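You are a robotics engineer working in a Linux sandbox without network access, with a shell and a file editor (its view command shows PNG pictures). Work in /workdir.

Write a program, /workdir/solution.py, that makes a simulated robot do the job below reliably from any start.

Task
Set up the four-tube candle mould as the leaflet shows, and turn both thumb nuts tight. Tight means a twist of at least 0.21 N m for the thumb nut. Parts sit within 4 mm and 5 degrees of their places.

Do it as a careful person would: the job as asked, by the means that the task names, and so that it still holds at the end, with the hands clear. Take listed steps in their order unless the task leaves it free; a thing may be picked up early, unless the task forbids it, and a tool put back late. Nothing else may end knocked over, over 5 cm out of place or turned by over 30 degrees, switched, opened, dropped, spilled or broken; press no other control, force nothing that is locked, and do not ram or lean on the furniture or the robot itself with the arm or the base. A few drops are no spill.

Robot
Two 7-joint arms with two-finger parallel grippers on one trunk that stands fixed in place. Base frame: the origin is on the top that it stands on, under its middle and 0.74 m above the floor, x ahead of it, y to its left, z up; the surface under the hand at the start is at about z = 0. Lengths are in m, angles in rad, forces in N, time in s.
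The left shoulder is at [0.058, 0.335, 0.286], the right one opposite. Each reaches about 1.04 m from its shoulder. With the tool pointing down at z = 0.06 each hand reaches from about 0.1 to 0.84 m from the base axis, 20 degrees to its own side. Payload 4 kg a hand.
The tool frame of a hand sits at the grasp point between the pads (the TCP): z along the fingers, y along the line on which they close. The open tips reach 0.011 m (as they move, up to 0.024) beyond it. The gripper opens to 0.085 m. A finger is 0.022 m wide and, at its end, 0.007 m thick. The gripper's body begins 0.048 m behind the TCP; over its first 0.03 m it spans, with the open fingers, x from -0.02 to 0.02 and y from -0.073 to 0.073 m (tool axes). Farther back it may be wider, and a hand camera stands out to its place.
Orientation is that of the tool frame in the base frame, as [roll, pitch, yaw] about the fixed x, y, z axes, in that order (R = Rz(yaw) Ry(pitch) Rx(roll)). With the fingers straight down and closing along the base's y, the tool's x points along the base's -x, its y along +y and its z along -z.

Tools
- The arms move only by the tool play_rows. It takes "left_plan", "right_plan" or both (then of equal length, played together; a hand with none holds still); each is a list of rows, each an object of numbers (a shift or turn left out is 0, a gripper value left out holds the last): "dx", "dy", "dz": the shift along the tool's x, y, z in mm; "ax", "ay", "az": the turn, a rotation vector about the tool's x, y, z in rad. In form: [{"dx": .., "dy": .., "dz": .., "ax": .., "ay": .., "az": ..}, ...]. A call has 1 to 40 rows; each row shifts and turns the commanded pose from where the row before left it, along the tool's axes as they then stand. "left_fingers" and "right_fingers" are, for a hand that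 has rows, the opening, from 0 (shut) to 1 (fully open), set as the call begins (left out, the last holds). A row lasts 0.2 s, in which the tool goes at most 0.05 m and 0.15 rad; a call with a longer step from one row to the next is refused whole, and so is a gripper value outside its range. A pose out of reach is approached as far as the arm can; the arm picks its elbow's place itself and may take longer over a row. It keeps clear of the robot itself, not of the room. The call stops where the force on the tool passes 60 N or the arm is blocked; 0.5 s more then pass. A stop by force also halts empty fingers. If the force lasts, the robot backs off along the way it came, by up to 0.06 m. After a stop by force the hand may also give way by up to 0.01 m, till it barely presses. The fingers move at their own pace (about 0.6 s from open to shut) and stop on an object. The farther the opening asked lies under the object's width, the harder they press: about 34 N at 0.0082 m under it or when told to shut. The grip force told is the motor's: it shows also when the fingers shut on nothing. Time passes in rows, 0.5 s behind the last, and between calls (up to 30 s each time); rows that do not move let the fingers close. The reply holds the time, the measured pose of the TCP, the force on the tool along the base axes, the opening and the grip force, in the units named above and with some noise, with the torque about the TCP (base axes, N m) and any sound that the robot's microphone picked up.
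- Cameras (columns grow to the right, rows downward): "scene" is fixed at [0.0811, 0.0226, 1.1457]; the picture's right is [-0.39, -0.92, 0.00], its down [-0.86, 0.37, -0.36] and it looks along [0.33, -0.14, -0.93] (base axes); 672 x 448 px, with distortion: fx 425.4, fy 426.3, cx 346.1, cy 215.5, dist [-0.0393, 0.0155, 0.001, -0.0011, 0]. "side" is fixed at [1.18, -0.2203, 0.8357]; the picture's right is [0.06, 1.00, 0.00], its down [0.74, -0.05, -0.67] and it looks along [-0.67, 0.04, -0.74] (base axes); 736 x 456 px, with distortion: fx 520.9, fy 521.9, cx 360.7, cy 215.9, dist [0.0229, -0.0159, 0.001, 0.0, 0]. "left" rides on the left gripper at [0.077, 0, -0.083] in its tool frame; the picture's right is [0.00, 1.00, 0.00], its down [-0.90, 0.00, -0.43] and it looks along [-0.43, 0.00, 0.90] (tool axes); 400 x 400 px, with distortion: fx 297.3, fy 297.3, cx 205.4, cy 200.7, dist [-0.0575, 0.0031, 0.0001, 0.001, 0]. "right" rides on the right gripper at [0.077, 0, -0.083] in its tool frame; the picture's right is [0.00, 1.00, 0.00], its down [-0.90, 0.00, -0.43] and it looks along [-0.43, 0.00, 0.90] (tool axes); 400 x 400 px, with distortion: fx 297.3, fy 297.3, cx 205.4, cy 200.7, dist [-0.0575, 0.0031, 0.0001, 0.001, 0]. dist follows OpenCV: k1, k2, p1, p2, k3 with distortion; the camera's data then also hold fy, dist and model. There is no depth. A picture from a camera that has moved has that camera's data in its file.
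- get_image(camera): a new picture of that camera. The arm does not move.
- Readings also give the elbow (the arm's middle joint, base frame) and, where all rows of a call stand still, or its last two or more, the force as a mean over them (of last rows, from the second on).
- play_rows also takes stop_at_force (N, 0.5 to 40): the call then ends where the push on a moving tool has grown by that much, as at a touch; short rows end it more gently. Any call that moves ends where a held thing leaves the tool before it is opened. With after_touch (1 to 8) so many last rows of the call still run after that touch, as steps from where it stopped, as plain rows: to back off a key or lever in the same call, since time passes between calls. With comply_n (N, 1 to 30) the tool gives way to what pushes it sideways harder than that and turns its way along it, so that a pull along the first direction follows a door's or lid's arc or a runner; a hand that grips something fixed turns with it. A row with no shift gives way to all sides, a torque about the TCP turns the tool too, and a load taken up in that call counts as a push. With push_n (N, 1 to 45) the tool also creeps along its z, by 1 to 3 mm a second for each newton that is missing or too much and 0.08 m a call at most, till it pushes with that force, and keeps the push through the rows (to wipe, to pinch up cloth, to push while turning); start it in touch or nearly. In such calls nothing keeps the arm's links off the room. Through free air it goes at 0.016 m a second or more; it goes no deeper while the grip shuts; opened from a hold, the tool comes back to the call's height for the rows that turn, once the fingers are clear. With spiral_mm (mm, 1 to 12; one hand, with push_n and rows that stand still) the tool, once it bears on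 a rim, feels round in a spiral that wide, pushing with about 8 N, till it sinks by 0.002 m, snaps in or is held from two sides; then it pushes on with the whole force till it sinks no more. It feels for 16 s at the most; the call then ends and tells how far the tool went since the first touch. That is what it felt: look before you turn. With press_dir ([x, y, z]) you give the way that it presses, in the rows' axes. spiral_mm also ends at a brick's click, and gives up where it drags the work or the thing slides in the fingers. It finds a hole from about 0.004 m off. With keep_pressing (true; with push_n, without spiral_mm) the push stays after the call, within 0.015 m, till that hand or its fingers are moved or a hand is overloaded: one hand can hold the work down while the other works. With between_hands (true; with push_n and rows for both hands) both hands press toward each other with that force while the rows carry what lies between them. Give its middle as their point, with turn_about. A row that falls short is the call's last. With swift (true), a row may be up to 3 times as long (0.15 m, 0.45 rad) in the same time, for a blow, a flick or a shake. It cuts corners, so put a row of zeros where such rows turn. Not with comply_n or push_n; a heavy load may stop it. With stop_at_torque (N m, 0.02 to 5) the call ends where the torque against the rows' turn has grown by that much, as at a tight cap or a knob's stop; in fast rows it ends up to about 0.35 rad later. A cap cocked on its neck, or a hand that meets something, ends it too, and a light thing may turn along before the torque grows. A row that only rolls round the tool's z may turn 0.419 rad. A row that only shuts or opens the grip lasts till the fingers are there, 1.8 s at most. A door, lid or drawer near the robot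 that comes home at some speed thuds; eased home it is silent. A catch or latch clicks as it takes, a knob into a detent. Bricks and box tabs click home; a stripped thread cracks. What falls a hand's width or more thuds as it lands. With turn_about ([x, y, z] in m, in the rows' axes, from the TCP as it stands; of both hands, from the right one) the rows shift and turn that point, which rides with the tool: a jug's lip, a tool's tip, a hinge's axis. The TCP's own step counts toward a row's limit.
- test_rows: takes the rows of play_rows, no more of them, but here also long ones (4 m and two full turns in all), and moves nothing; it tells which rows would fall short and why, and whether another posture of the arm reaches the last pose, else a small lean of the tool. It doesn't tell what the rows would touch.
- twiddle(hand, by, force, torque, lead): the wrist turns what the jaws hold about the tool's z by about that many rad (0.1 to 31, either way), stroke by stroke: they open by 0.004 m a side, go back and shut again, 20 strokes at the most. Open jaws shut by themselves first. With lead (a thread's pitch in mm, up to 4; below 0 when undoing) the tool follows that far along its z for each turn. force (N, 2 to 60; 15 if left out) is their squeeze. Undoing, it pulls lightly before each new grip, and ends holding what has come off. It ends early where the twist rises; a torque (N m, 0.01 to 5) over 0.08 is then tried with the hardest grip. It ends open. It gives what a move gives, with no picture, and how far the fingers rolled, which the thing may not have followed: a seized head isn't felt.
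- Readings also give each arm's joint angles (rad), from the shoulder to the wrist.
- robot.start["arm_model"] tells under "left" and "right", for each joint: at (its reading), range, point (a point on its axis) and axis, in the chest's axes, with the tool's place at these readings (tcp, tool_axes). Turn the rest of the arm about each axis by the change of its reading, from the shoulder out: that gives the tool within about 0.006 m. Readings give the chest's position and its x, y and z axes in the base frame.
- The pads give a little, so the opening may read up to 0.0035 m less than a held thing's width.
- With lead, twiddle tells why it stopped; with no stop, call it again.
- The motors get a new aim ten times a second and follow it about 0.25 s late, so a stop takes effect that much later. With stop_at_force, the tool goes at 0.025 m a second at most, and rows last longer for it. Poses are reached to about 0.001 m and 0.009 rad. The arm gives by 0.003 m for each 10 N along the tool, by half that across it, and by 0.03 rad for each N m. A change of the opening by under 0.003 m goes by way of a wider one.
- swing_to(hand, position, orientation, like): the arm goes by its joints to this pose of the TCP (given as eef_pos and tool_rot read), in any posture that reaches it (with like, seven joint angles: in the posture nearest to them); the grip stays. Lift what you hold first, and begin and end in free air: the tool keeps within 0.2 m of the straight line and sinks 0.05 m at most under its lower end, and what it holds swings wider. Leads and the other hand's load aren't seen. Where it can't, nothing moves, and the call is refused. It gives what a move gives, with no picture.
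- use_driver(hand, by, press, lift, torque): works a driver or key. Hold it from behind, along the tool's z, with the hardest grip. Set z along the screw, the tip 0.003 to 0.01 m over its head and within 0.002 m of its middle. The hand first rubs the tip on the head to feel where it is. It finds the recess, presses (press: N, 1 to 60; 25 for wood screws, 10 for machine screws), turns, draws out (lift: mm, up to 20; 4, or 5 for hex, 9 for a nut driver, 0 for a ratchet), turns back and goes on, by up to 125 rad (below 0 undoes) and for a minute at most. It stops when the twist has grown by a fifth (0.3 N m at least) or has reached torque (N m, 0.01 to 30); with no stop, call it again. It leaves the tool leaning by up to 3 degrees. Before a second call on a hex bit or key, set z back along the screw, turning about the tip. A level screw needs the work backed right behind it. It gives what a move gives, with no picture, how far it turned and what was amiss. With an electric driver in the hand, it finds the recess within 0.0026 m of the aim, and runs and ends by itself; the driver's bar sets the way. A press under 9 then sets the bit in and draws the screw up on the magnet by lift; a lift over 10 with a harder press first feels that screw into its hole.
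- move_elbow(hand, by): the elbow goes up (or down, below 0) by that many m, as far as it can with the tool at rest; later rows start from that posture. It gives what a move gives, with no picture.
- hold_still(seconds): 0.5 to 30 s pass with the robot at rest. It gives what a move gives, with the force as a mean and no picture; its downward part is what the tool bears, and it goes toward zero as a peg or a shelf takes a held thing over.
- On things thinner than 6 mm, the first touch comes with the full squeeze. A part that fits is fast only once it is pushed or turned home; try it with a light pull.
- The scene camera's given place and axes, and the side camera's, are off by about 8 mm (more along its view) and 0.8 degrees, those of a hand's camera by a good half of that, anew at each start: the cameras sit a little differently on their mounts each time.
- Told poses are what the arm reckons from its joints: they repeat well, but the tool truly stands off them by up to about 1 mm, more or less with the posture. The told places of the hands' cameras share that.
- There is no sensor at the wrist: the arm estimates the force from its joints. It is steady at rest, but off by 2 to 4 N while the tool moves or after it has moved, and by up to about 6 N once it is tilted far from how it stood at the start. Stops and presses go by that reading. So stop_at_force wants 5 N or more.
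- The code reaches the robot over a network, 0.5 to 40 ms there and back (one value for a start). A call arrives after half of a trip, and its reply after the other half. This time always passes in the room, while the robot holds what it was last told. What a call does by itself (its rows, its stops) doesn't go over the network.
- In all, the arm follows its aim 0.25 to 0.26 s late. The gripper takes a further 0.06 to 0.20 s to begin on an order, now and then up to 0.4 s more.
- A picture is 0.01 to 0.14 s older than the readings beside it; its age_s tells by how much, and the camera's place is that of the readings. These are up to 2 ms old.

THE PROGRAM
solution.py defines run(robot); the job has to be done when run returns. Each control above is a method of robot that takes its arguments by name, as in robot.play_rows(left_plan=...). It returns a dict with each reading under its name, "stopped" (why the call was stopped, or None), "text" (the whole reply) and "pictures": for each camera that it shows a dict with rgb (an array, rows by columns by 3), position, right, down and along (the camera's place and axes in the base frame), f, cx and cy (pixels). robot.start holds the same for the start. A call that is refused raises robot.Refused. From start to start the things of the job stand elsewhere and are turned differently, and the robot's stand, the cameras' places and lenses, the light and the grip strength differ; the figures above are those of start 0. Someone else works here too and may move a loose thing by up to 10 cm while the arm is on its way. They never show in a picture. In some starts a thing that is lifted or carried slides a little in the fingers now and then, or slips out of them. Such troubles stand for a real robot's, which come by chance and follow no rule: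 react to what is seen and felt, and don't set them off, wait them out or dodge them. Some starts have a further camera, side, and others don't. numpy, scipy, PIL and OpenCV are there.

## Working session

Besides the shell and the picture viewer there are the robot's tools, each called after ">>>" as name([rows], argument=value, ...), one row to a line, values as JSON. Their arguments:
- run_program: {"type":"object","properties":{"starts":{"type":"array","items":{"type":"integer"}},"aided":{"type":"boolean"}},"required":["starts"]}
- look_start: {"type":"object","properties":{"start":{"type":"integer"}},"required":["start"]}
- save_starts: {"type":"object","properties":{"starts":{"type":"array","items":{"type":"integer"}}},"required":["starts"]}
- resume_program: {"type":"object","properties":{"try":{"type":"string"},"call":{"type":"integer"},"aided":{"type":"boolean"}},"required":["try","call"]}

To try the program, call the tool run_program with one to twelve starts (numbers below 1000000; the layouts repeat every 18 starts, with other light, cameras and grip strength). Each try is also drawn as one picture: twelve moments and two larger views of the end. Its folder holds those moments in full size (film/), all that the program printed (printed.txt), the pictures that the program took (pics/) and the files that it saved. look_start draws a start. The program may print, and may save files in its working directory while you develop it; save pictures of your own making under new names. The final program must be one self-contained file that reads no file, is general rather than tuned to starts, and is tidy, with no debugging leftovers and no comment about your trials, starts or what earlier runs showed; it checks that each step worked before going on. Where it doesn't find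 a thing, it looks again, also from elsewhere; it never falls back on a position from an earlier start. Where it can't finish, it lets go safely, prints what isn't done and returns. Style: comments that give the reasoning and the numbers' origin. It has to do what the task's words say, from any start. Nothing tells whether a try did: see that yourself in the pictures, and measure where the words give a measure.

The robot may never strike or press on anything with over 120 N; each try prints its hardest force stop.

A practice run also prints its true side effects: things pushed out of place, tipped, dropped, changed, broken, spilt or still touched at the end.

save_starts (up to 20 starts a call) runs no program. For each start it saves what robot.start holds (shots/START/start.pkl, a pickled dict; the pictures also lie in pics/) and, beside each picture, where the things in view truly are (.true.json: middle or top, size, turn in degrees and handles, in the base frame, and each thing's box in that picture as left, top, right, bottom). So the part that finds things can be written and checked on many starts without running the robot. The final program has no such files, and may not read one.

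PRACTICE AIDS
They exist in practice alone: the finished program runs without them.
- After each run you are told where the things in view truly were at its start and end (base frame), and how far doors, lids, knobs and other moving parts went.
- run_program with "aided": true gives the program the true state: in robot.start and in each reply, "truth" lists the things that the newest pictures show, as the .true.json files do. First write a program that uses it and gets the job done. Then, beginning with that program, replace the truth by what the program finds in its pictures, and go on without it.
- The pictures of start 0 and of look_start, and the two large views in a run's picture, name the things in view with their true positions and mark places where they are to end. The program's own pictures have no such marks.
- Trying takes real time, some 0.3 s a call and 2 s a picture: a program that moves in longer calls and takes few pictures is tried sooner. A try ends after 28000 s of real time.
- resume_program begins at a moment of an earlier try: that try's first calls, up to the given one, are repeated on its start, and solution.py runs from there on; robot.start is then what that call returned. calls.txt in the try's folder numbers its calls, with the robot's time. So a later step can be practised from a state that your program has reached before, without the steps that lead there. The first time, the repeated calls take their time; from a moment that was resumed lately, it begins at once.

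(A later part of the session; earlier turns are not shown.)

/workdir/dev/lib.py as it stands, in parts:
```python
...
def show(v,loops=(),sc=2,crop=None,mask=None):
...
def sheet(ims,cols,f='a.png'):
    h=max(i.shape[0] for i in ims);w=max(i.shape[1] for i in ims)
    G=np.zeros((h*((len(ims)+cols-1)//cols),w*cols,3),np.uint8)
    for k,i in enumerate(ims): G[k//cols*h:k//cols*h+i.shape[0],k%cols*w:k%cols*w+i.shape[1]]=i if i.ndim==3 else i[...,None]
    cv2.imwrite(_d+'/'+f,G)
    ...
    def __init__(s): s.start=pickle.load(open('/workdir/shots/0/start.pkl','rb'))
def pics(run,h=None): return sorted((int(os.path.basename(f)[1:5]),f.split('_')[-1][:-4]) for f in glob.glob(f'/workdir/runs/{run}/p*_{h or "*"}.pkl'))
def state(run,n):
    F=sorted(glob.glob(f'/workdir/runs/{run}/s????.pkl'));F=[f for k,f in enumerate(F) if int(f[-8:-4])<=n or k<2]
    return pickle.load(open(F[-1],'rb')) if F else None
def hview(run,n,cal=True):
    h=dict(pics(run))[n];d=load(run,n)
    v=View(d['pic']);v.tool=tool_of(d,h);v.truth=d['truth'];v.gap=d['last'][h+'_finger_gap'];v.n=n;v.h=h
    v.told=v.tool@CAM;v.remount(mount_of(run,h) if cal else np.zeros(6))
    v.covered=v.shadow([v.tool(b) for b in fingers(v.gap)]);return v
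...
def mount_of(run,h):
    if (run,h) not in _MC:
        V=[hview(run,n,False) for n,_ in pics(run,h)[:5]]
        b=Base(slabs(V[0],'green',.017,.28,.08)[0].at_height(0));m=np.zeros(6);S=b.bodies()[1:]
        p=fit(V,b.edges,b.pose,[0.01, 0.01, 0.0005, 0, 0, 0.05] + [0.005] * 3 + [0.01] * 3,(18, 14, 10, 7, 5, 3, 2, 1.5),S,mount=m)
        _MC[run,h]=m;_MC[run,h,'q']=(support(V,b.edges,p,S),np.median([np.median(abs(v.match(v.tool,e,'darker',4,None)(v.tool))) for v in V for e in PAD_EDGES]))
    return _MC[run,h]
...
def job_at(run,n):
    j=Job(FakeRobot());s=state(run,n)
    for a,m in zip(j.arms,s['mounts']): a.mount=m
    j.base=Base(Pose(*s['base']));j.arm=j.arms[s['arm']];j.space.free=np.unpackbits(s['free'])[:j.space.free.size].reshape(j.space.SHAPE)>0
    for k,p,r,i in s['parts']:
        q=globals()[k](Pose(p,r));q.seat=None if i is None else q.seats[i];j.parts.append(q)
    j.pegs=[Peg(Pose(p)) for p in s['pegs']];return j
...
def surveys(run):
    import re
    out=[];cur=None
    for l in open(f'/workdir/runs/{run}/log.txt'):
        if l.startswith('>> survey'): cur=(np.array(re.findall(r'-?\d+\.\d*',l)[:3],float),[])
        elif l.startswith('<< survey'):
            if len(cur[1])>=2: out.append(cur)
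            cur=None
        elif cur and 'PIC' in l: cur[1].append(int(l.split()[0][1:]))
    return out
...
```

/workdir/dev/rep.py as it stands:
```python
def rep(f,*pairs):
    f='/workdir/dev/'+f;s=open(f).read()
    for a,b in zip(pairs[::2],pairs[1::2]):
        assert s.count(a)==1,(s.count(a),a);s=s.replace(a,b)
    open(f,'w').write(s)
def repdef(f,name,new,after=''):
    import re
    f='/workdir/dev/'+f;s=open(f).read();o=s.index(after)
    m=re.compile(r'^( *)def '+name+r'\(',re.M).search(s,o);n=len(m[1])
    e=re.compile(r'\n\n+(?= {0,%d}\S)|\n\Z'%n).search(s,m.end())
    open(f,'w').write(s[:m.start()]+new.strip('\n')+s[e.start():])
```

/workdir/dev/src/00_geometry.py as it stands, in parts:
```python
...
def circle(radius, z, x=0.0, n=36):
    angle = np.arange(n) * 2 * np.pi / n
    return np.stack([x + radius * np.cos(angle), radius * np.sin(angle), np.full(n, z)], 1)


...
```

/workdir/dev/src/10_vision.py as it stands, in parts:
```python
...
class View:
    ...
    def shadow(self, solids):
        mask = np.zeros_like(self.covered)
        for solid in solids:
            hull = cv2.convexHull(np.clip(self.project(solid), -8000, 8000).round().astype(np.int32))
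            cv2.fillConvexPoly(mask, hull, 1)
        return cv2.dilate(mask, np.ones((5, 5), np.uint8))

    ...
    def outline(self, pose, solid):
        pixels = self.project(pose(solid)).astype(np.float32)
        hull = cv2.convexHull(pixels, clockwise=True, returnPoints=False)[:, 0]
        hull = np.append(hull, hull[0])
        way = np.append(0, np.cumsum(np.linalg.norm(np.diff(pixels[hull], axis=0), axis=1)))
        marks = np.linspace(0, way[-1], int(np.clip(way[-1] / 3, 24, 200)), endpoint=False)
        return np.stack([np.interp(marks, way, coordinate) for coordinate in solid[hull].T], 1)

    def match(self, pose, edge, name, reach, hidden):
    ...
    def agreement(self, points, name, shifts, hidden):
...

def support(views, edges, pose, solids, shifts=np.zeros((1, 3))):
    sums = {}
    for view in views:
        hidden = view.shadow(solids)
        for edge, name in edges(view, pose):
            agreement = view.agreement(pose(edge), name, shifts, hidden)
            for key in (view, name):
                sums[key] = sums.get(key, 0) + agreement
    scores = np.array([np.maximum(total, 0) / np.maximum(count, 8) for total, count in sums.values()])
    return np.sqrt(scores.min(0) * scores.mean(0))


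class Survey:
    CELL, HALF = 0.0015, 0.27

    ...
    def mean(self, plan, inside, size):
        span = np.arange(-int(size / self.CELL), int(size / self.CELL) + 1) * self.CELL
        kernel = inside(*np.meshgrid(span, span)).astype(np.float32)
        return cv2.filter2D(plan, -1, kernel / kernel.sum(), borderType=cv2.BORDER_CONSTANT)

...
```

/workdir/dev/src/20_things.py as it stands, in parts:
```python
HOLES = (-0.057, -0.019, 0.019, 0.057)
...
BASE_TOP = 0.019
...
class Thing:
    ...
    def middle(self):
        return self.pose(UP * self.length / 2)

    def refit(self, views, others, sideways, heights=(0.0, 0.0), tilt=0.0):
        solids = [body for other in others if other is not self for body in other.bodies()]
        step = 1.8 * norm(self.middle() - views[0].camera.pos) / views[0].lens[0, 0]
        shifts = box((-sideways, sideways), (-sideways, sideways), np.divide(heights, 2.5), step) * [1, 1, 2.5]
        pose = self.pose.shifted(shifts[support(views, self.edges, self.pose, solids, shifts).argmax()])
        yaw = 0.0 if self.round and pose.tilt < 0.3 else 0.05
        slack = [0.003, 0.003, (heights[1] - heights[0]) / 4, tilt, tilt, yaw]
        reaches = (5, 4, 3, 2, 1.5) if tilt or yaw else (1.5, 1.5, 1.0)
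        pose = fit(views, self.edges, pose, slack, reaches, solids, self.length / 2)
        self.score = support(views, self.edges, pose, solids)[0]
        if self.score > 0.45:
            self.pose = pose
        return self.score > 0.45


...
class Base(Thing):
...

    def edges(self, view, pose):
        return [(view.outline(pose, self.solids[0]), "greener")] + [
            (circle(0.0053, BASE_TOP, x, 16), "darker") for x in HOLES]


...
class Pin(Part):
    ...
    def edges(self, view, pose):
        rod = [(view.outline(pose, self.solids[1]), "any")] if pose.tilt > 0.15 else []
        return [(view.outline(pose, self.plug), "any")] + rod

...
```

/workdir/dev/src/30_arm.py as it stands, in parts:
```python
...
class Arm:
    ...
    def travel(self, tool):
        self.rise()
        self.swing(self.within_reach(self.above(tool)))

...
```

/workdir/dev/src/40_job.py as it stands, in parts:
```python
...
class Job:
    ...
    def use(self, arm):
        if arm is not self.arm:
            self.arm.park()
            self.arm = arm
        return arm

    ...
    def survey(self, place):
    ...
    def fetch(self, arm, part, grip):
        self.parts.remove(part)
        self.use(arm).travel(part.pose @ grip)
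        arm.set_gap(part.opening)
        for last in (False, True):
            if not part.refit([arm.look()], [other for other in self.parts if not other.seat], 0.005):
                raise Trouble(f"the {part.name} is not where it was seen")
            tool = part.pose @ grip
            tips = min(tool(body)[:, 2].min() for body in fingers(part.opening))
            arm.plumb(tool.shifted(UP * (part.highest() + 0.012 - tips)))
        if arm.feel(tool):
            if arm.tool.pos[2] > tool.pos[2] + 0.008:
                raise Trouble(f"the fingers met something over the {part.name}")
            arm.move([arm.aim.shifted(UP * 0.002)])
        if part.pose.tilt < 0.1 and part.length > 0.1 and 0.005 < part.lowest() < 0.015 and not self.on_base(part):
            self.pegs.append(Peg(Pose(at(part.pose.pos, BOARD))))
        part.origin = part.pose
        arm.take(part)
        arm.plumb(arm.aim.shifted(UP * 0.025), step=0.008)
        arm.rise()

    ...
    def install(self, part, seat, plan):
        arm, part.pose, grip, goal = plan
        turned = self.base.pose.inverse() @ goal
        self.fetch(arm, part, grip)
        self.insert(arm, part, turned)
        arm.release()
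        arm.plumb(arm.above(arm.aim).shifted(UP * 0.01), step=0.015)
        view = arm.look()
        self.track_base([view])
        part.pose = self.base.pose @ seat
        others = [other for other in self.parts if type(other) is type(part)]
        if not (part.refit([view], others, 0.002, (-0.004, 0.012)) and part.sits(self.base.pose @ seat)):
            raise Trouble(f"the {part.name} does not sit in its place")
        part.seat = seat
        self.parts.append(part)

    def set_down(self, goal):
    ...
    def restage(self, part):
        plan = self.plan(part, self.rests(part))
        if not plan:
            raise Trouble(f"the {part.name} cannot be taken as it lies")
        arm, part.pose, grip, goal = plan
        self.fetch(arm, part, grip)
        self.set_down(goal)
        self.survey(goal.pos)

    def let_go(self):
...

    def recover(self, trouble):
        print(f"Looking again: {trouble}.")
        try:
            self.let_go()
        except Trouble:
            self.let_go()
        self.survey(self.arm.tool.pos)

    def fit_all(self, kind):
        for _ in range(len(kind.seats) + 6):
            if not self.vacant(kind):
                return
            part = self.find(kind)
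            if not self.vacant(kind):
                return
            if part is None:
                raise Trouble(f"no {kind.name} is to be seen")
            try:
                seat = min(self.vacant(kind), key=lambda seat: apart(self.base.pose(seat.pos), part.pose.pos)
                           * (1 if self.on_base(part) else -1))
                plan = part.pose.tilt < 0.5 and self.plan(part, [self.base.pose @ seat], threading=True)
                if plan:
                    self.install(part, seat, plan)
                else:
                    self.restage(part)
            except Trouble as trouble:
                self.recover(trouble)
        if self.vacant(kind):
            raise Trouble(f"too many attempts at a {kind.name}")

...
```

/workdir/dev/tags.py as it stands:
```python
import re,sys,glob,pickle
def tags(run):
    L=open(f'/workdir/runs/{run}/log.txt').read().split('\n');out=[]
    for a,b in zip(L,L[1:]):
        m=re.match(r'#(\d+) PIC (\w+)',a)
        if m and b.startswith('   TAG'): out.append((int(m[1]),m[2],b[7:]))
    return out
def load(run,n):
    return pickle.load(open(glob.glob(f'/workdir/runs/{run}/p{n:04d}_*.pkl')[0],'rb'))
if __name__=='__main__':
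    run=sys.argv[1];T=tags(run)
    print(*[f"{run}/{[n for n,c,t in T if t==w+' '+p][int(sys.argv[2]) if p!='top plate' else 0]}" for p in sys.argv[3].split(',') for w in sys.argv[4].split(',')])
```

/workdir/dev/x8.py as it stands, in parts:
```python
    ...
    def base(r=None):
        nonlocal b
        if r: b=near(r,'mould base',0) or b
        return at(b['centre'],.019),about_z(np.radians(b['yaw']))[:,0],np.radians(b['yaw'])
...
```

>>> run_program(starts=[198,199,201,205,206,207,208,214], aided=true)

```text
start 198: the program ran to its end; ended at 407 s after 202 calls; force stops 0; side effects: mould pin is still touched; picture: runs/016_start198/film.png
truly, at the start (base frame, m): mould base middle [0.501, 0.004, 0.082], turned 31.0 degrees; wick pin middle [0.762, -0.145, 0.083], turned 131.0 degrees; mould tube middle [0.827, -0.22, 0.069], turned 131.0 degrees; wick pin middle [0.712, -0.188, 0.083], turned 131.0 degrees; mould tube middle [0.777, -0.263, 0.069], turned 131.0 degrees; wick pin middle [0.662, -0.231, 0.083], turned 131.0 degrees; mould tube middle [0.727, -0.306, 0.069], turned 131.0 degrees; wick pin middle [0.612, -0.274, 0.083], turned 131.0 degrees; mould tube middle [0.677, -0.349, 0.069], turned 131.0 degrees; top plate middle [0.284, 0.18, 0.03], turned -144.0 degrees; spacer sleeve middle [0.206, 0.247, 0.068], turned 126.0 degrees; spacer sleeve middle [0.149, 0.206, 0.068], turned 126.0 degrees; thumb nut middle [0.33, 0.315, 0.017], turned 170.0 degrees; thumb nut middle [0.502, 0.174, 0.008], turned 146.0 degrees; stock carton middle [0.077, -0.789, 0.311], turned 136.0 degrees; pan board middle [0.246, 0.233, 0.012], turned 126.0 degrees
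truly, at the end (base frame, m): mould base middle [0.502, 0.004, 0.082], turned 31.0 degrees; wick pin middle [0.433, -0.205, 0.245], turned -118.0 degrees; mould tube middle [0.827, -0.22, 0.069], turned 131.0 degrees; wick pin middle [0.485, -0.006, 0.081], turned 162.0 degrees; mould tube middle [0.777, -0.263, 0.069], turned 131.0 degrees; wick pin middle [0.452, -0.025, 0.081], turned -59.0 degrees; mould tube middle [0.727, -0.306, 0.069], turned 131.0 degrees; wick pin middle [0.509, -0.251, 0.009], turned -148.0 degrees; mould tube middle [0.677, -0.35, 0.069], turned 131.0 degrees; top plate middle [0.284, 0.18, 0.03], turned -144.0 degrees; spacer sleeve middle [0.206, 0.247, 0.068], turned 126.0 degrees; spacer sleeve middle [0.149, 0.206, 0.068], turned 126.0 degrees; thumb nut middle [0.33, 0.315, 0.017], turned 170.0 degrees; thumb nut middle [0.502, 0.174, 0.008], turned 146.0 degrees; mould leaflet middle [0.294, -0.239, 0.133], turned 143.0 degrees; tube board middle [0.726, -0.255, 0.012], turned 131.0 degrees
Looking again: the wick pin does not sit in its place.
Looking again: the base is not where it was seen.
Looking again: the wick pin cannot be taken as it lies.
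Looking again: the wick pin cannot be taken as it lies.
Looking again: the wick pin does not sit in its place.
Looking again: the right arm refused a move (it found no way there; nothing moved).
Stopped: the right arm refused a move (it found no way there; nothing moved).

start 199: the program ran to its end; ended at 540 s after 321 calls; force stops 0; side effects: none; picture: runs/016_start199/film.png
truly, at the start (base frame, m): mould base middle [0.552, -0.086, 0.082], turned -119.0 degrees; wick pin middle [0.731, -0.129, 0.083], turned 143.0 degrees; mould tube middle [0.811, -0.189, 0.069], turned 143.0 degrees; wick pin middle [0.692, -0.182, 0.083], turned 143.0 degrees; mould tube middle [0.772, -0.242, 0.069], turned 143.0 degrees; wick pin middle [0.652, -0.235, 0.083], turned 143.0 degrees; mould tube middle [0.733, -0.295, 0.069], turned 143.0 degrees; wick pin middle [0.613, -0.288, 0.083], turned 143.0 degrees; mould tube middle [0.693, -0.348, 0.069], turned 143.0 degrees; top plate middle [0.361, 0.105, 0.03], turned -147.0 degrees; spacer sleeve middle [0.286, 0.175, 0.068], turned 123.0 degrees; spacer sleeve middle [0.227, 0.136, 0.068], turned 123.0 degrees; thumb nut middle [0.345, 0.254, 0.017], turned -131.0 degrees; thumb nut middle [0.207, 0.335, 0.008], turned -157.0 degrees; mould leaflet middle [0.264, -0.216, 0.133], turned 131.0 degrees; pan board middle [0.326, 0.159, 0.012], turned 123.0 degrees
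truly, at the end (base frame, m): mould base middle [0.552, -0.086, 0.082], turned -119.0 degrees; wick pin middle [0.525, -0.136, 0.081], turned 159.0 degrees; mould tube middle [0.811, -0.189, 0.069], turned 143.0 degrees; wick pin middle [0.518, -0.364, 0.072], turned 117.0 degrees; mould tube middle [0.772, -0.242, 0.069], turned 143.0 degrees; wick pin middle [0.543, -0.103, 0.081], turned -175.0 degrees; mould tube middle [0.733, -0.295, 0.069], turned 143.0 degrees; wick pin middle [0.561, -0.07, 0.081], turned 178.0 degrees; mould tube middle [0.693, -0.348, 0.069], turned 143.0 degrees; top plate middle [0.361, 0.105, 0.03], turned -147.0 degrees; spacer sleeve middle [0.286, 0.175, 0.068], turned 123.0 degrees; spacer sleeve middle [0.227, 0.136, 0.068], turned 123.0 degrees; thumb nut middle [0.345, 0.254, 0.017], turned -131.0 degrees; thumb nut middle [0.207, 0.335, 0.008], turned -157.0 degrees; mould leaflet middle [0.264, -0.216, 0.133], turned 131.0 degrees
Looking again: the base is not where it was seen.
Looking again: the base is not where it was seen.
Looking again: the base is not where it was seen.
Looking again: the base is not where it was seen.
Looking again: the base is not where it was seen.
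Looking again: the base is not where it was seen.
Looking again: the base is not where it was seen.
Stopped: too many attempts at a wick pin.

start 201: the program ran to its end; ended at 382 s after 235 calls; force stops 0; side effects: none; picture: runs/016_start201/film.png
truly, at the start (base frame, m): mould base middle [0.481, -0.025, 0.082], turned 48.0 degrees; wick pin middle [0.702, -0.112, 0.083], turned 150.0 degrees; mould tube middle [0.788, -0.162, 0.069], turned 150.0 degrees; wick pin middle [0.669, -0.169, 0.083], turned 150.0 degrees; mould tube middle [0.755, -0.219, 0.069], turned 150.0 degrees; wick pin middle [0.635, -0.226, 0.083], turned 150.0 degrees; mould tube middle [0.721, -0.276, 0.069], turned 150.0 degrees; wick pin middle [0.602, -0.282, 0.083], turned 150.0 degrees; mould tube middle [0.688, -0.333, 0.069], turned 150.0 degrees; top plate middle [0.299, 0.169, 0.03], turned -133.0 degrees; spacer sleeve middle [0.209, 0.22, 0.068], turned 137.0 degrees; spacer sleeve middle [0.161, 0.169, 0.068], turned 137.0 degrees; thumb nut middle [0.143, 0.249, 0.017], turned -139.0 degrees; thumb nut middle [0.41, 0.324, 0.008], turned 70.0 degrees; stock carton middle [0.077, -0.789, 0.311], turned 136.0 degrees; pan board middle [0.252, 0.214, 0.012], turned 137.0 degrees
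truly, at the end (base frame, m): mould base middle [0.481, -0.025, 0.082], turned 48.0 degrees; wick pin middle [0.448, -0.061, 0.09], turned 158.0 degrees; mould tube middle [0.788, -0.162, 0.069], turned 150.0 degrees; wick pin middle [0.47, -0.044, 0.027], turned 143.0 degrees; mould tube middle [0.755, -0.219, 0.069], turned 150.0 degrees; wick pin middle [0.635, -0.226, 0.083], turned 150.0 degrees; mould tube middle [0.721, -0.276, 0.069], turned 150.0 degrees; wick pin middle [0.602, -0.282, 0.083], turned 150.0 degrees; mould tube middle [0.688, -0.333, 0.069], turned 150.0 degrees; top plate middle [0.299, 0.169, 0.03], turned -133.0 degrees; spacer sleeve middle [0.209, 0.22, 0.068], turned 137.0 degrees; spacer sleeve middle [0.161, 0.169, 0.068], turned 137.0 degrees; thumb nut middle [0.143, 0.249, 0.017], turned -139.0 degrees; thumb nut middle [0.41, 0.324, 0.008], turned 70.0 degrees; mould leaflet middle [0.294, -0.245, 0.133], turned 140.0 degrees; tube board middle [0.704, -0.228, 0.012], turned 150.0 degrees
Looking again: the base is not where it was seen.
Looking again: the wick pin does not sit in its place.
Looking again: the wick pin does not sit in its place.
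Looking again: the wick pin is not between the fingers.
Looking again: the wick pin is not between the fingers.
Looking again: the wick pin is not between the fingers.
Looking again: the wick pin is not between the fingers.
Looking again: the wick pin is not between the fingers.
Looking again: the wick pin is not between the fingers.
Looking again: the wick pin is not between the fingers.
Stopped: too many attempts at a wick pin.

start 205: the program ran to its end; ended at 588 s after 309 calls; force stops 0; side effects: none; picture: runs/016_start205/film.png
truly, at the start (base frame, m): mould base middle [0.427, -0.09, 0.082], turned -54.0 degrees; wick pin middle [0.74, -0.136, 0.083], turned 145.0 degrees; mould tube middle [0.822, -0.194, 0.069], turned 145.0 degrees; wick pin middle [0.702, -0.19, 0.083], turned 145.0 degrees; mould tube middle [0.784, -0.248, 0.069], turned 145.0 degrees; wick pin middle [0.664, -0.244, 0.083], turned 145.0 degrees; mould tube middle [0.746, -0.302, 0.069], turned 145.0 degrees; wick pin middle [0.626, -0.298, 0.083], turned 145.0 degrees; mould tube middle [0.708, -0.356, 0.069], turned 145.0 degrees; top plate middle [0.311, 0.213, 0.03], turned -128.0 degrees; spacer sleeve middle [0.217, 0.255, 0.068], turned 142.0 degrees; spacer sleeve middle [0.173, 0.2, 0.068], turned 142.0 degrees; thumb nut middle [0.174, 0.316, 0.017], turned 106.0 degrees; thumb nut middle [0.32, 0.06, 0.008], turned 86.0 degrees; stock carton middle [0.077, -0.789, 0.311], turned 136.0 degrees; pan board middle [0.26, 0.253, 0.012], turned 142.0 degrees
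truly, at the end (base frame, m): mould base middle [0.427, -0.09, 0.082], turned -54.0 degrees; wick pin middle [0.74, -0.136, 0.083], turned 145.0 degrees; mould tube middle [0.822, -0.194, 0.069], turned 145.0 degrees; wick pin middle [0.702, -0.19, 0.083], turned 145.0 degrees; mould tube middle [0.784, -0.248, 0.069], turned 145.0 degrees; wick pin middle [0.393, -0.044, 0.081], turned 147.0 degrees; mould tube middle [0.746, -0.302, 0.069], turned 145.0 degrees; wick pin middle [0.416, -0.075, 0.081], turned -134.0 degrees; mould tube middle [0.708, -0.356, 0.069], turned 145.0 degrees; top plate middle [0.311, 0.213, 0.03], turned -128.0 degrees; spacer sleeve middle [0.217, 0.255, 0.068], turned 142.0 degrees; spacer sleeve middle [0.173, 0.2, 0.068], turned 142.0 degrees; thumb nut middle [0.174, 0.316, 0.017], turned 106.0 degrees; thumb nut middle [0.32, 0.06, 0.008], turned 86.0 degrees; mould leaflet middle [0.283, -0.205, 0.133], turned 133.0 degrees; tube board middle [0.732, -0.252, 0.012], turned 145.0 degrees
Looking again: the base is not where it was seen.
Looking again: the base is not where it was seen.
Looking again: the base is not where it was seen.
Looking again: the base is not where it was seen.
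Looking again: the base is not where it was seen.
Looking again: the base is not where it was seen.
Looking again: the base is not where it was seen.
Looking again: the base is not where it was seen.
Stopped: too many attempts at a wick pin.

start 206: the program ran to its end; ended at 561 s after 299 calls; force stops 0; side effects: none; picture: runs/016_start206/film.png
truly, at the start (base frame, m): mould base middle [0.547, 0.044, 0.082], turned 133.0 degrees; wick pin middle [0.74, -0.127, 0.083], turned 129.0 degrees; mould tube middle [0.802, -0.206, 0.069], turned 129.0 degrees; wick pin middle [0.688, -0.169, 0.083], turned 129.0 degrees; mould tube middle [0.751, -0.247, 0.069], turned 129.0 degrees; wick pin middle [0.637, -0.21, 0.083], turned 129.0 degrees; mould tube middle [0.699, -0.288, 0.069], turned 129.0 degrees; wick pin middle [0.585, -0.251, 0.083], turned 129.0 degrees; mould tube middle [0.648, -0.329, 0.069], turned 129.0 degrees; top plate middle [0.326, 0.171, 0.03], turned -142.0 degrees; spacer sleeve middle [0.245, 0.235, 0.068], turned 128.0 degrees; spacer sleeve middle [0.19, 0.192, 0.068], turned 128.0 degrees; thumb nut middle [0.392, -0.066, 0.008], turned 45.0 degrees; thumb nut middle [0.086, 0.183, 0.008], turned 27.0 degrees; stock carton middle [0.077, -0.789, 0.311], turned 136.0 degrees; pan board middle [0.286, 0.223, 0.012], turned 128.0 degrees
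truly, at the end (base frame, m): mould base middle [0.547, 0.044, 0.082], turned 133.0 degrees; wick pin middle [0.534, 0.058, 0.081], turned -178.0 degrees; mould tube middle [0.867, -0.177, 0.019], turned 112.0 degrees; wick pin middle [0.509, 0.086, 0.081], turned -158.0 degrees; mould tube middle [0.751, -0.247, 0.069], turned 129.0 degrees; wick pin middle [0.56, 0.03, 0.081], turned -177.0 degrees; mould tube middle [0.699, -0.288, 0.069], turned 129.0 degrees; wick pin middle [0.712, -0.239, 0.018], turned 105.0 degrees; mould tube middle [0.648, -0.329, 0.069], turned 129.0 degrees; top plate middle [0.326, 0.171, 0.03], turned -142.0 degrees; spacer sleeve middle [0.245, 0.235, 0.068], turned 128.0 degrees; spacer sleeve middle [0.19, 0.192, 0.068], turned 128.0 degrees; thumb nut middle [0.392, -0.066, 0.008], turned 45.0 degrees; thumb nut middle [0.086, 0.183, 0.008], turned 27.0 degrees; tube board middle [0.7, -0.236, 0.012], turned 129.0 degrees
Looking again: the base is not where it was seen.
Looking again: the base is not where it was seen.
Looking again: the base is not where it was seen.
Looking again: the base is not where it was seen.
Looking again: the wick pin cannot be taken as it lies.
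Stopped: no wick pin is to be seen.

start 207: the program ran to its end; ended at 557 s after 300 calls; force stops 0; side effects: none; picture: runs/016_start207/film.png
truly, at the start (base frame, m): mould base middle [0.464, -0.077, 0.082], turned 141.0 degrees; wick pin middle [0.747, -0.157, 0.083], turned 140.0 degrees; mould tube middle [0.824, -0.221, 0.069], turned 140.0 degrees; wick pin middle [0.705, -0.208, 0.083], turned 140.0 degrees; mould tube middle [0.782, -0.272, 0.069], turned 140.0 degrees; wick pin middle [0.663, -0.259, 0.083], turned 140.0 degrees; mould tube middle [0.741, -0.323, 0.069], turned 140.0 degrees; wick pin middle [0.621, -0.31, 0.083], turned 140.0 degrees; mould tube middle [0.699, -0.374, 0.069], turned 140.0 degrees; top plate middle [0.292, 0.189, 0.03], turned -142.0 degrees; spacer sleeve middle [0.21, 0.253, 0.068], turned 128.0 degrees; spacer sleeve middle [0.155, 0.21, 0.068], turned 128.0 degrees; thumb nut middle [0.354, 0.079, 0.008], turned -1.0 degrees; thumb nut middle [0.579, 0.127, 0.008], turned 90.0 degrees; mould leaflet middle [0.258, -0.213, 0.133], turned 136.0 degrees; tube board middle [0.731, -0.272, 0.012], turned 140.0 degrees
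truly, at the end (base frame, m): mould base middle [0.464, -0.077, 0.082], turned 141.0 degrees; wick pin middle [0.747, -0.157, 0.083], turned 140.0 degrees; mould tube middle [0.824, -0.221, 0.069], turned 140.0 degrees; wick pin middle [0.705, -0.208, 0.083], turned 140.0 degrees; mould tube middle [0.783, -0.272, 0.069], turned 140.0 degrees; wick pin middle [0.617, -0.066, 0.072], turned -132.0 degrees; mould tube middle [0.741, -0.323, 0.069], turned 140.0 degrees; wick pin middle [0.621, -0.31, 0.083], turned 140.0 degrees; mould tube middle [0.699, -0.374, 0.069], turned 140.0 degrees; top plate middle [0.292, 0.189, 0.03], turned -142.0 degrees; spacer sleeve middle [0.21, 0.253, 0.068], turned 128.0 degrees; spacer sleeve middle [0.155, 0.21, 0.068], turned 128.0 degrees; thumb nut middle [0.354, 0.079, 0.008], turned -1.0 degrees; thumb nut middle [0.579, 0.127, 0.008], turned 90.0 degrees; tube board middle [0.731, -0.272, 0.012], turned 140.0 degrees; mould leaflet middle [0.258, -0.213, 0.133], turned 136.0 degrees
Looking again: the base is not where it was seen.
Looking again: the base is not where it was seen.
Looking again: the base is not where it was seen.
Looking again: the base is not where it was seen.
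Looking again: the base is not where it was seen.
Looking again: the base is not where it was seen.
Looking again: the base is not where it was seen.
Looking again: the base is not where it was seen.
Looking again: the base is not where it was seen.
Looking again: the base is not where it was seen.
Stopped: too many attempts at a wick pin.

start 208: the program ran to its end; ended at 499 s after 285 calls; force stops 0; side effects: none; picture: runs/016_start208/film.png
truly, at the start (base frame, m): mould base middle [0.406, 0.033, 0.082], turned 35.0 degrees; wick pin middle [0.732, -0.129, 0.083], turned 136.0 degrees; mould tube middle [0.804, -0.198, 0.069], turned 136.0 degrees; wick pin middle [0.687, -0.177, 0.083], turned 136.0 degrees; mould tube middle [0.759, -0.246, 0.069], turned 136.0 degrees; wick pin middle [0.641, -0.224, 0.083], turned 136.0 degrees; mould tube middle [0.713, -0.294, 0.069], turned 136.0 degrees; wick pin middle [0.595, -0.272, 0.083], turned 136.0 degrees; mould tube middle [0.667, -0.341, 0.069], turned 136.0 degrees; top plate middle [0.28, 0.168, 0.03], turned -140.0 degrees; spacer sleeve middle [0.197, 0.228, 0.068], turned 130.0 degrees; spacer sleeve middle [0.143, 0.183, 0.068], turned 130.0 degrees; thumb nut middle [0.22, 0.308, 0.017], turned 79.0 degrees; thumb nut middle [0.156, 0.291, 0.017], turned 68.0 degrees; stock carton middle [0.077, -0.789, 0.311], turned 136.0 degrees; pan board middle [0.238, 0.218, 0.012], turned 130.0 degrees
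truly, at the end (base frame, m): mould base middle [0.406, 0.033, 0.082], turned 35.0 degrees; wick pin middle [0.608, -0.044, 0.072], turned 130.0 degrees; mould tube middle [0.804, -0.198, 0.069], turned 136.0 degrees; wick pin middle [0.391, 0.021, 0.081], turned -77.0 degrees; mould tube middle [0.759, -0.246, 0.069], turned 136.0 degrees; wick pin middle [0.359, -0.001, 0.081], turned 158.0 degrees; mould tube middle [0.713, -0.294, 0.069], turned 136.0 degrees; wick pin middle [0.421, 0.043, 0.081], turned -167.0 degrees; mould tube middle [0.667, -0.341, 0.069], turned 136.0 degrees; top plate middle [0.28, 0.168, 0.03], turned -140.0 degrees; spacer sleeve middle [0.197, 0.228, 0.068], turned 130.0 degrees; spacer sleeve middle [0.143, 0.183, 0.068], turned 130.0 degrees; thumb nut middle [0.22, 0.308, 0.017], turned 79.0 degrees; thumb nut middle [0.156, 0.291, 0.017], turned 68.0 degrees; tube board middle [0.707, -0.242, 0.012], turned 136.0 degrees; mould leaflet middle [0.281, -0.244, 0.133], turned 134.0 degrees
Looking again: the wick pin is not between the fingers.
Looking again: the base is not where it was seen.
Looking again: the base is not where it was seen.
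Looking again: the base is not where it was seen.
Looking again: the base is not where it was seen.
Looking again: the wick pin is not between the fingers.
Looking again: the base is not where it was seen.
Stopped: too many attempts at a wick pin.

start 214: the program ran to its end; ended at 304 s after 165 calls; force stops 0; side effects: none; picture: runs/016_start214/film.png
truly, at the start (base frame, m): mould base middle [0.518, -0.025, 0.082], turned 165.0 degrees; wick pin middle [0.781, -0.154, 0.083], turned 133.0 degrees; mould tube middle [0.848, -0.228, 0.069], turned 133.0 degrees; wick pin middle [0.732, -0.199, 0.083], turned 133.0 degrees; mould tube middle [0.8, -0.272, 0.069], turned 133.0 degrees; wick pin middle [0.684, -0.243, 0.083], turned 133.0 degrees; mould tube middle [0.751, -0.317, 0.069], turned 133.0 degrees; wick pin middle [0.635, -0.288, 0.083], turned 133.0 degrees; mould tube middle [0.703, -0.362, 0.069], turned 133.0 degrees; top plate middle [0.313, 0.202, 0.03], turned -139.0 degrees; spacer sleeve middle [0.228, 0.26, 0.068], turned 131.0 degrees; spacer sleeve middle [0.175, 0.214, 0.068], turned 131.0 degrees; thumb nut middle [0.19, 0.331, 0.017], turned -90.0 degrees; thumb nut middle [0.463, 0.197, 0.008], turned 121.0 degrees; pan board middle [0.27, 0.251, 0.012], turned 131.0 degrees; stock carton middle [0.077, -0.789, 0.311], turned 136.0 degrees
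truly, at the end (base frame, m): mould base middle [0.518, -0.025, 0.082], turned 165.0 degrees; wick pin middle [0.781, -0.154, 0.083], turned 133.0 degrees; mould tube middle [0.848, -0.228, 0.069], turned 133.0 degrees; wick pin middle [0.605, -0.003, 0.019], turned 103.0 degrees; mould tube middle [0.8, -0.272, 0.069], turned 133.0 degrees; wick pin middle [0.463, -0.01, 0.081], turned 97.0 degrees; mould tube middle [0.751, -0.317, 0.069], turned 133.0 degrees; wick pin middle [0.635, -0.288, 0.083], turned 133.0 degrees; mould tube middle [0.703, -0.362, 0.069], turned 133.0 degrees; top plate middle [0.313, 0.202, 0.03], turned -139.0 degrees; spacer sleeve middle [0.228, 0.26, 0.068], turned 131.0 degrees; spacer sleeve middle [0.175, 0.214, 0.068], turned 131.0 degrees; thumb nut middle [0.19, 0.331, 0.017], turned -90.0 degrees; thumb nut middle [0.463, 0.197, 0.008], turned 121.0 degrees; mould leaflet middle [0.3, -0.228, 0.133], turned 133.0 degrees; tube board middle [0.748, -0.265, 0.012], turned 133.0 degrees
Looking again: the base is not where it was seen.
Looking again: the wick pin is not between the fingers.
Looking again: the wick pin is not between the fingers.
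Looking again: the wick pin is not between the fingers.
Looking again: the wick pin cannot be taken as it lies.
Looking again: the wick pin cannot be taken as it lies.
Looking again: the wick pin cannot be taken as it lies.
Looking again: the wick pin cannot be taken as it lies.
Looking again: the wick pin cannot be taken as it lies.
Stopped: too many attempts at a wick pin.
```

```bash
cd /workdir/dev && grep -A14 -m1 '>> insert' ../runs/016_start207/log.txt | sed 's/  */ /g' | cut -c1-150; grep -h 'FIT track_base' ../runs/016_*/log.txt | awk '{print $6}' | sort | awk '{a[int($1*10)]++} END{for(k in a) print k/10,a[k]}' | sort
```

```text
>> insert right wick pin 
#47 PIC right
 FIT check_hold wick pin q 0.89 at [ 663.4 -259.5 198.1] d [1.1 0.1 3.6] tilt 0.1 err [0.5 0.5 4.1] ttilt 0.0
#48 [110] swing r {} p [423.1 -43. 318.3] r [-3.14 -0.201 2.461] F [ 0.2 -0.4 -1.3] M [ 0.12 -0.02 -0.15] g 3.2 31.4 q [ 0.52 0.42 -0.02 1.31 -0.18 1.
#49 PIC right
 FIT check_hold wick pin q 0.85 at [420.7 -41.5 190.6] d [ 0.9 -0.8 -4.4] tilt 0.2 err [-0.3 -0.3 -0.4] ttilt 0.0
 FIT track_base mould base q 0.39 at [463.9 -76.6 0. ] d [0. 0. 0.] tilt 0.0 err [-0.1 0.4 0. ] ttilt 0.0 dyaw -0.24
!! TROUBLE insert the base is not where it was seen
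!! TROUBLE install the base is not where it was seen
>> recover 
>> let_go
>> set_down 
#50 [111] play_ r {'n': 2} p [423.2 -43.1 323.1] r [-3.141 -0.201 2.461] F [ 0.8 2.2 -0.7] M [-0.34 0. -0.26] g 3.2 31.9
#51 [118] swing r {} p [648.9 -80.7 322.4] r [ 3.14 -0.203 0.398] F [-1.3 -1. -1.2] M [ 0.08 -0.13 0.04] g 3.2 32.2 q [ 0.44 0.67 0.11 0.86 -0.07 1.4 
#52 PIC right
0 17
0.1 3
0.2 5
0.3 10
0.4 21
0.5 18
0.6 16
0.7 18
0.8 25
0.9 29
```

```bash
cd /workdir/dev && export OMP_NUM_THREADS=1 && cat >> lib.py <<'EOF'
def fits(run,who):
    "yield (picture number, caller, thing name, q, pos, line) of the logged fits"
    import re
    n=0
    for l in open(f'/workdir/runs/{run}/log.txt'):
        if ' PIC ' in l: n=int(l.split()[0][1:])
        m=re.match(r'\s*FIT (\w+) (.*?) q (\S+) at \[(.*?)\] d \[(.*?)\]',l)
        if m and m[1] in who: yield n,m[1],m[2],float(m[3]),np.array(m[4].split(),float)/1e3,np.array(m[5].split(),float)/1e3,' '.join(l.split())
def runs(*pre): return sorted(os.path.basename(r) for a in pre for r in glob.glob('/workdir/runs/'+a+'*'))
def parts_of(v,t,solids=[]):
    h=v.shadow(solids);return [(n,*np.round(v.agreement(t.pose(e),n,np.zeros((1,3)),h)[:,0],1).tolist()) for e,n in t.edges(v,t.pose)]
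EOF
cat > t21.py <<'EOF'
from lib import *
ims=[]
for run in runs('016'):
    S={n for p,N in surveys(run) for n in N}
    F=[f for f in fits(run,['track_base']) if f[3]<.45 and f[0] not in S]
    for f in F[:1]:
        v=hview(run,f[0]);j=job_at(run,f[0]);print(run,f[0],f[3],parts_of(v,j.base))
        ims.append(show(v,[np.vstack([j.base.pose(e)[::2] for e,_ in j.base.edges(v,j.base.pose)])],1,None,v.covered))
sheet(ims,4)
EOF
python3 t21.py
```

```text
016_start198 112 0.0 [('greener', 106.5, 113.0), ('darker', -0.4, 2.0), ('darker', 0.0, 0.0), ('darker', -0.6, 2.0), ('darker', 0.2, 16.0)]
016_start199 52 0.37 [('greener', 105.5, 117.0), ('darker', 0.0, 0.0), ('darker', 0.0, 0.0), ('darker', 5.6, 6.0), ('darker', -0.2, 16.0)]
016_start201 51 0.18 [('greener', 58.4, 66.0), ('darker', 1.2, 4.0), ('darker', 0.0, 0.0), ('darker', 0.0, 0.0), ('darker', 0.0, 0.0)]
016_start205 52 0.25 [('greener', 109.5, 121.0), ('darker', 0.0, 0.0), ('darker', 0.0, 0.0), ('darker', 1.4, 3.0), ('darker', 0.5, 16.0)]Traceback (most recent call last):
  File "/workdir/dev/t21.py", line 7, in <module>
    v=hview(run,f[0]);j=job_at(run,f[0]);print(run,f[0],f[3],parts_of(v,j.base))
  File "/workdir/dev/lib.py", line 34, in hview
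    v.told=v.tool@CAM;v.remount(mount_of(run,h) if cal else np.zeros(6))
                                ~~~~~~~~^^^^^^^
  File "/workdir/dev/lib.py", line 40, in mount_of
    b=Base(slabs(V[0],'green',.017,.28,.08)[0].at_height(0));m=np.zeros(6);S=b.bodies()[1:]
           ~~~~~~~~~~~~~~~~~~~~~~~~~~~~~~~~^^^
IndexError: list index out of range
```

View /workdir/dev/a.png

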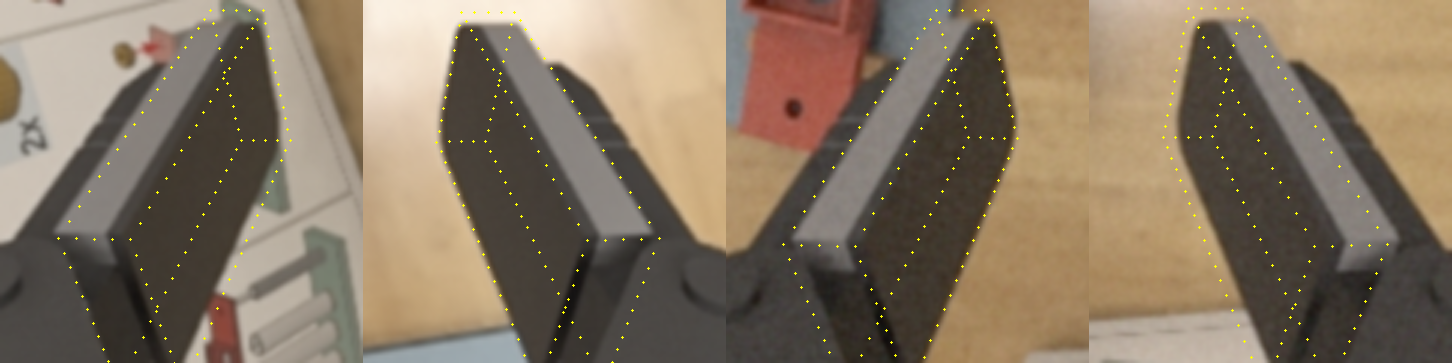

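```bash
cd /workdir/dev && export OMP_NUM_THREADS=1 && cat > e1.py <<'EOF'
from rep import *
J='src/40_job.py'
rep(J,'''        self.parts.remove(part)
        self.use(arm).travel(part.pose @ grip)''','''        self.use(arm).travel(part.pose @ grip)''','''        part.seat = seat
        self.parts.append(part)
''','''        part.seat = seat
''','''    def recover(self, trouble):
''','''    def forget(self, part):
        self.parts = [other for other in self.parts if other is not part]

    def recover(self, part, trouble):
''','''        self.survey(self.arm.tool.pos)
''','''        self.forget(part)
        self.survey(part.middle())
''','self.recover(trouble)','self.recover(part, trouble)','''        self.survey(goal.pos)
''','''        self.forget(part)
        self.survey(goal.pos)
''')
repdef('src/10_vision.py','support','''
def support(views, edges, pose, solids, shifts=np.zeros((1, 3))):
    sums = {}
    for view in views:
        hidden = view.shadow(solids)
        for edge, name in edges(view, pose):
            agreement = view.agreement(pose(edge), name, shifts, hidden)
            for key in (None, view, name):
                sums[key] = sums.get(key, 0) + agreement
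    total, count = sums.pop(None)
    whole = np.maximum(total, 0) / np.maximum(count, 8)
    scores = np.array([(np.maximum(total, 0) + 6 * whole) / (count + 6) for total, count in sums.values()])
    return np.sqrt(scores.min(0) * scores.mean(0))
''')
rep('src/20_things.py','support(views, self.edges, self.pose, solids, shifts)','support(views, self.marks, self.pose, solids, shifts)',
'support(views, self.edges, pose, solids)[0]','support(views, self.marks, pose, solids)[0]',
'''    def refit(self''','''    def marks(self, view, pose):
        return self.edges(view, pose)

    def refit(self''','''    def edges(self, view, pose):
        return [(view.outline(pose, self.solids[0]), "greener")] + [
            (circle(0.0053, BASE_TOP, x, 16), "darker") for x in HOLES]''','''    def marks(self, view, pose):
        return [(view.outline(pose, self.solids[0]), "greener")]

    def edges(self, view, pose):
        return self.marks(view, pose) + [(circle(0.0053, BASE_TOP, x, 16), "darker") for x in HOLES]''')
rep('lib.py','''    if (run,h) not in _MC:
''','''    if int(run[:3])>=16: return state(run,0)['mounts'][h=='right']
    if (run,h) not in _MC:
''')
EOF
python3 e1.py; for s in 198 201; do grep -B22 -m1 'does not sit' ../runs/016_start$s/log.txt | grep -v PIC| sed -e 's/  */ /g; s/ M \[[^]]*\]//; s/stopped in row.*/STOP/'| cut -c1-140; done
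```

```text
 FIT check_hold wick pin q 0.77 at [454. -25.4 29.6] d [-0.8 -0. 1.7] tilt 0.1 err [-0. 0.6 1.6] ttilt 0.0
 FIT track_base mould base q 0.63 at [502.2 4.2 0. ] d [0.2 0.3 0. ] tilt 0.0 err [1.2 0.2 0. ] ttilt 0.0 dyaw -0.49
#54 [119] play_ r {'n': 1} p [460.1 -26. 156.6] r [ 3.14 -0.299 2.887] F [-0.2 -0.8 -2.2] g 3.2 27.1
#55 [121] play_ r {'stop_at_force': 9, 'n': 6} p [460.3 -26. 148.6] r [ 3.14 -0.299 2.887] F [-1.4 -1.2 -0.4] g 3.2 26.6 STOP
#56 [138] play_ r {'push_n': 8, 'spiral_mm': 4, 'n': 2} p [460. -25.2 147.8] r [ 3.138 -0.297 2.894] F [-1.1 -2.6 8.9] g 3.2 27.1 the right 
#57 [139] play_ r {'stop_at_force': 9, 'n': 4} p [459.8 -25.3 147.9] r [ 3.14 -0.3 2.894] F [-1.4 -1.7 0.9] g 3.2 27.1 STOP
#58 [141] play_ r {'n': 8} p [459.1 -26.1 322.9] r [ 3.14 -0.299 2.894] F [ 0.6 -2.5 -1.3] g 3.2 27.1
 FIT check_hold wick pin q 0.91 at [456.1 -25.2 194.9] d [ 2.3 -0.5 -0.6] tilt 0.1 err [ 2. -0.1 0.9] ttilt 1.0
 FIT track_base mould base q 0.84 at [502.1 3.9 0. ] d [-0.1 -0.3 0. ] tilt 0.0 err [ 1.1 -0.1 0. ] ttilt 0.0 dyaw -0.51
#60 [142] play_ r {'n': 1} p [455.1 -26.2 323. ] r [ 3.138 -0.299 2.885] F [ 0.3 -1.8 -0.9] g 3.2 27.2
#61 [149] play_ r {'stop_at_force': 9, 'n': 34} p [453.3 -25.3 155.8] r [ 3.14 -0.3 2.885] F [ 0.4 -1.3 -1.6] g 3.2 27.0
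 FIT check_hold wick pin q 0.71 at [449.5 -24. 27. ] d [-0.6 0.3 -0.8] tilt 0.0 err [ 1.5 0. -0. ] ttilt 1.0
 FIT track_base mould base q 0.72 at [502. 4.1 0. ] d [-0.1 0.2 0. ] tilt 0.0 err [1. 0.1 0. ] ttilt 0.0 dyaw -0.46
#63 [150] play_ r {'n': 1} p [454.5 -25.6 154.5] r [ 3.138 -0.299 2.885] F [ 0.5 -0.7 -1. ] g 3.2 26.7
#64 [152] play_ r {'stop_at_force': 9, 'n': 5} p [455.1 -25.5 138.1] r [ 3.138 -0.299 2.885] F [ 0. -0.4 -0.5] g 3.2 27.5 STOP
#65 [153] play_ r {'right_fingers': 0.202, 'n': 3} p [454. -25.3 138.2] r [ 3.14 -0.299 2.885] F [-0.7 -1. -0.7] g 16.8 0.0
#66 [156] play_ r {'n': 9} p [454.3 -26.1 231.7] r [ 3.138 -0.297 2.885] F [-0.4 -2.2 -0.4] g 16.8 0.0
 FIT track_base mould base q 0.62 at [502.4 4.3 0. ] d [0.4 0.2 0. ] tilt 0.0 err [1.4 0.3 0. ] ttilt 0.0 dyaw -0.49
 FIT install wick pin q 0.78 at [452.1 -24.5 16.3] d [-1.2 0.2 7.3] tilt 0.0 err [0.1 0.5 7.3] ttilt 0.0
!! TROUBLE install the wick pin does not sit in its place
#73 [148] play_ l {'n': 5} p [ 504.3 -157.9 151.7] r [ 3.138 -0.499 -1.18 ] F [-1. 0.7 -2.5] g 3.1 24.7
#74 [150] play_ l {'n': 8} p [ 503.9 -157.9 321.6] r [ 3.138 -0.497 -1.18 ] F [-0.6 -0.7 -1.1] g 3.1 25.0
>> insert left wick pin 
 FIT check_hold wick pin q 0.48 at [ 505.5 -163.3 166.9] d [ -0.6 0.9 -28.7] tilt 0.2 err [ -0.4 1.6 -28.1] ttilt 0.0
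#76 [151] play_ l {'n': 3} p [ 504.6 -158.4 350.1] r [ 3.14 -0.499 -1.18 ] F [-1.1 -0.5 -2.9] g 3.1 24.9
#77 [155] swing l {} p [513.5 20.2 349.3] r [-3.138 -0.496 -0.339] F [-2.5 -1.2 -0.9] g 3.1 24.9 q [ 0.72 0.25 0.04 1.56 0.21 0.88 -0.44]
 FIT check_hold wick pin q 0.56 at [518.9 19. 188. ] d [ 0.2 0.3 -6.6] tilt 0.3 err [ -1. 0.7 -35. ] ttilt 0.0
 FIT track_base mould base q 0.88 at [480.7 -24.8 -0. ] d [-0.2 0.1 -0. ] tilt 0.0 err [-0.3 0.2 -0. ] ttilt 0.0 dyaw 0.35
#79 [156] play_ l {'n': 1} p [512.5 19.3 349.6] r [-3.138 -0.497 -0.338] F [-1.9 -0.4 -1.3] g 3.1 25.6
#80 [162] play_ l {'stop_at_force': 9, 'n': 32} p [512.6 20.2 188.5] r [-3.138 -0.496 -0.339] F [-0.7 -0.1 -0.6] g 3.1 24.6
 FIT check_hold wick pin q 0.56 at [517.7 19.2 10.8] d [ -0.3 0.2 -16.3] tilt 0.3 err [ -1.2 0.9 -51.2] ttilt 0.0
 FIT track_base mould base q 0.86 at [480.9 -24.8 -0. ] d [ 0.2 0. -0. ] tilt 0.0 err [-0.1 0.2 -0. ] ttilt 0.0 dyaw 0.38
#82 [163] play_ l {'n': 1} p [513.1 19.5 186.7] r [-3.138 -0.496 -0.339] F [-0.8 -0.3 -0.4] g 3.1 24.8
#83 [164] play_ l {'stop_at_force': 9, 'n': 2} p [513.4 19.6 179.6] r [-3.138 -0.496 -0.339] F [-0.6 -1. 0.1] g 3.1 25.3
#84 [165] play_ l {'left_fingers': 0.201, 'n': 3} p [513.5 19.8 179.3] r [ 3.141 -0.501 -0.337] F [-1.1 -0.9 0.2] g 16.8 0.1
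#85 [167] play_ l {'n': 5} p [512.8 19.6 229.8] r [-3.141 -0.499 -0.335] F [-0.6 -1. -0.8] g 16.8 0.2
 FIT track_base mould base q 0.75 at [480.9 -25. -0. ] d [-0. -0.2 -0. ] tilt 0.0 err [-0.1 -0. -0. ] ttilt 0.0 dyaw 0.49
 FIT install wick pin q 0.00 at [518.7 17.7 9. ] d [0. 0. 0.] tilt 0.0 err [49.7 60.7 53. ] ttilt 96.0
!! TROUBLE install the wick pin does not sit in its place
```

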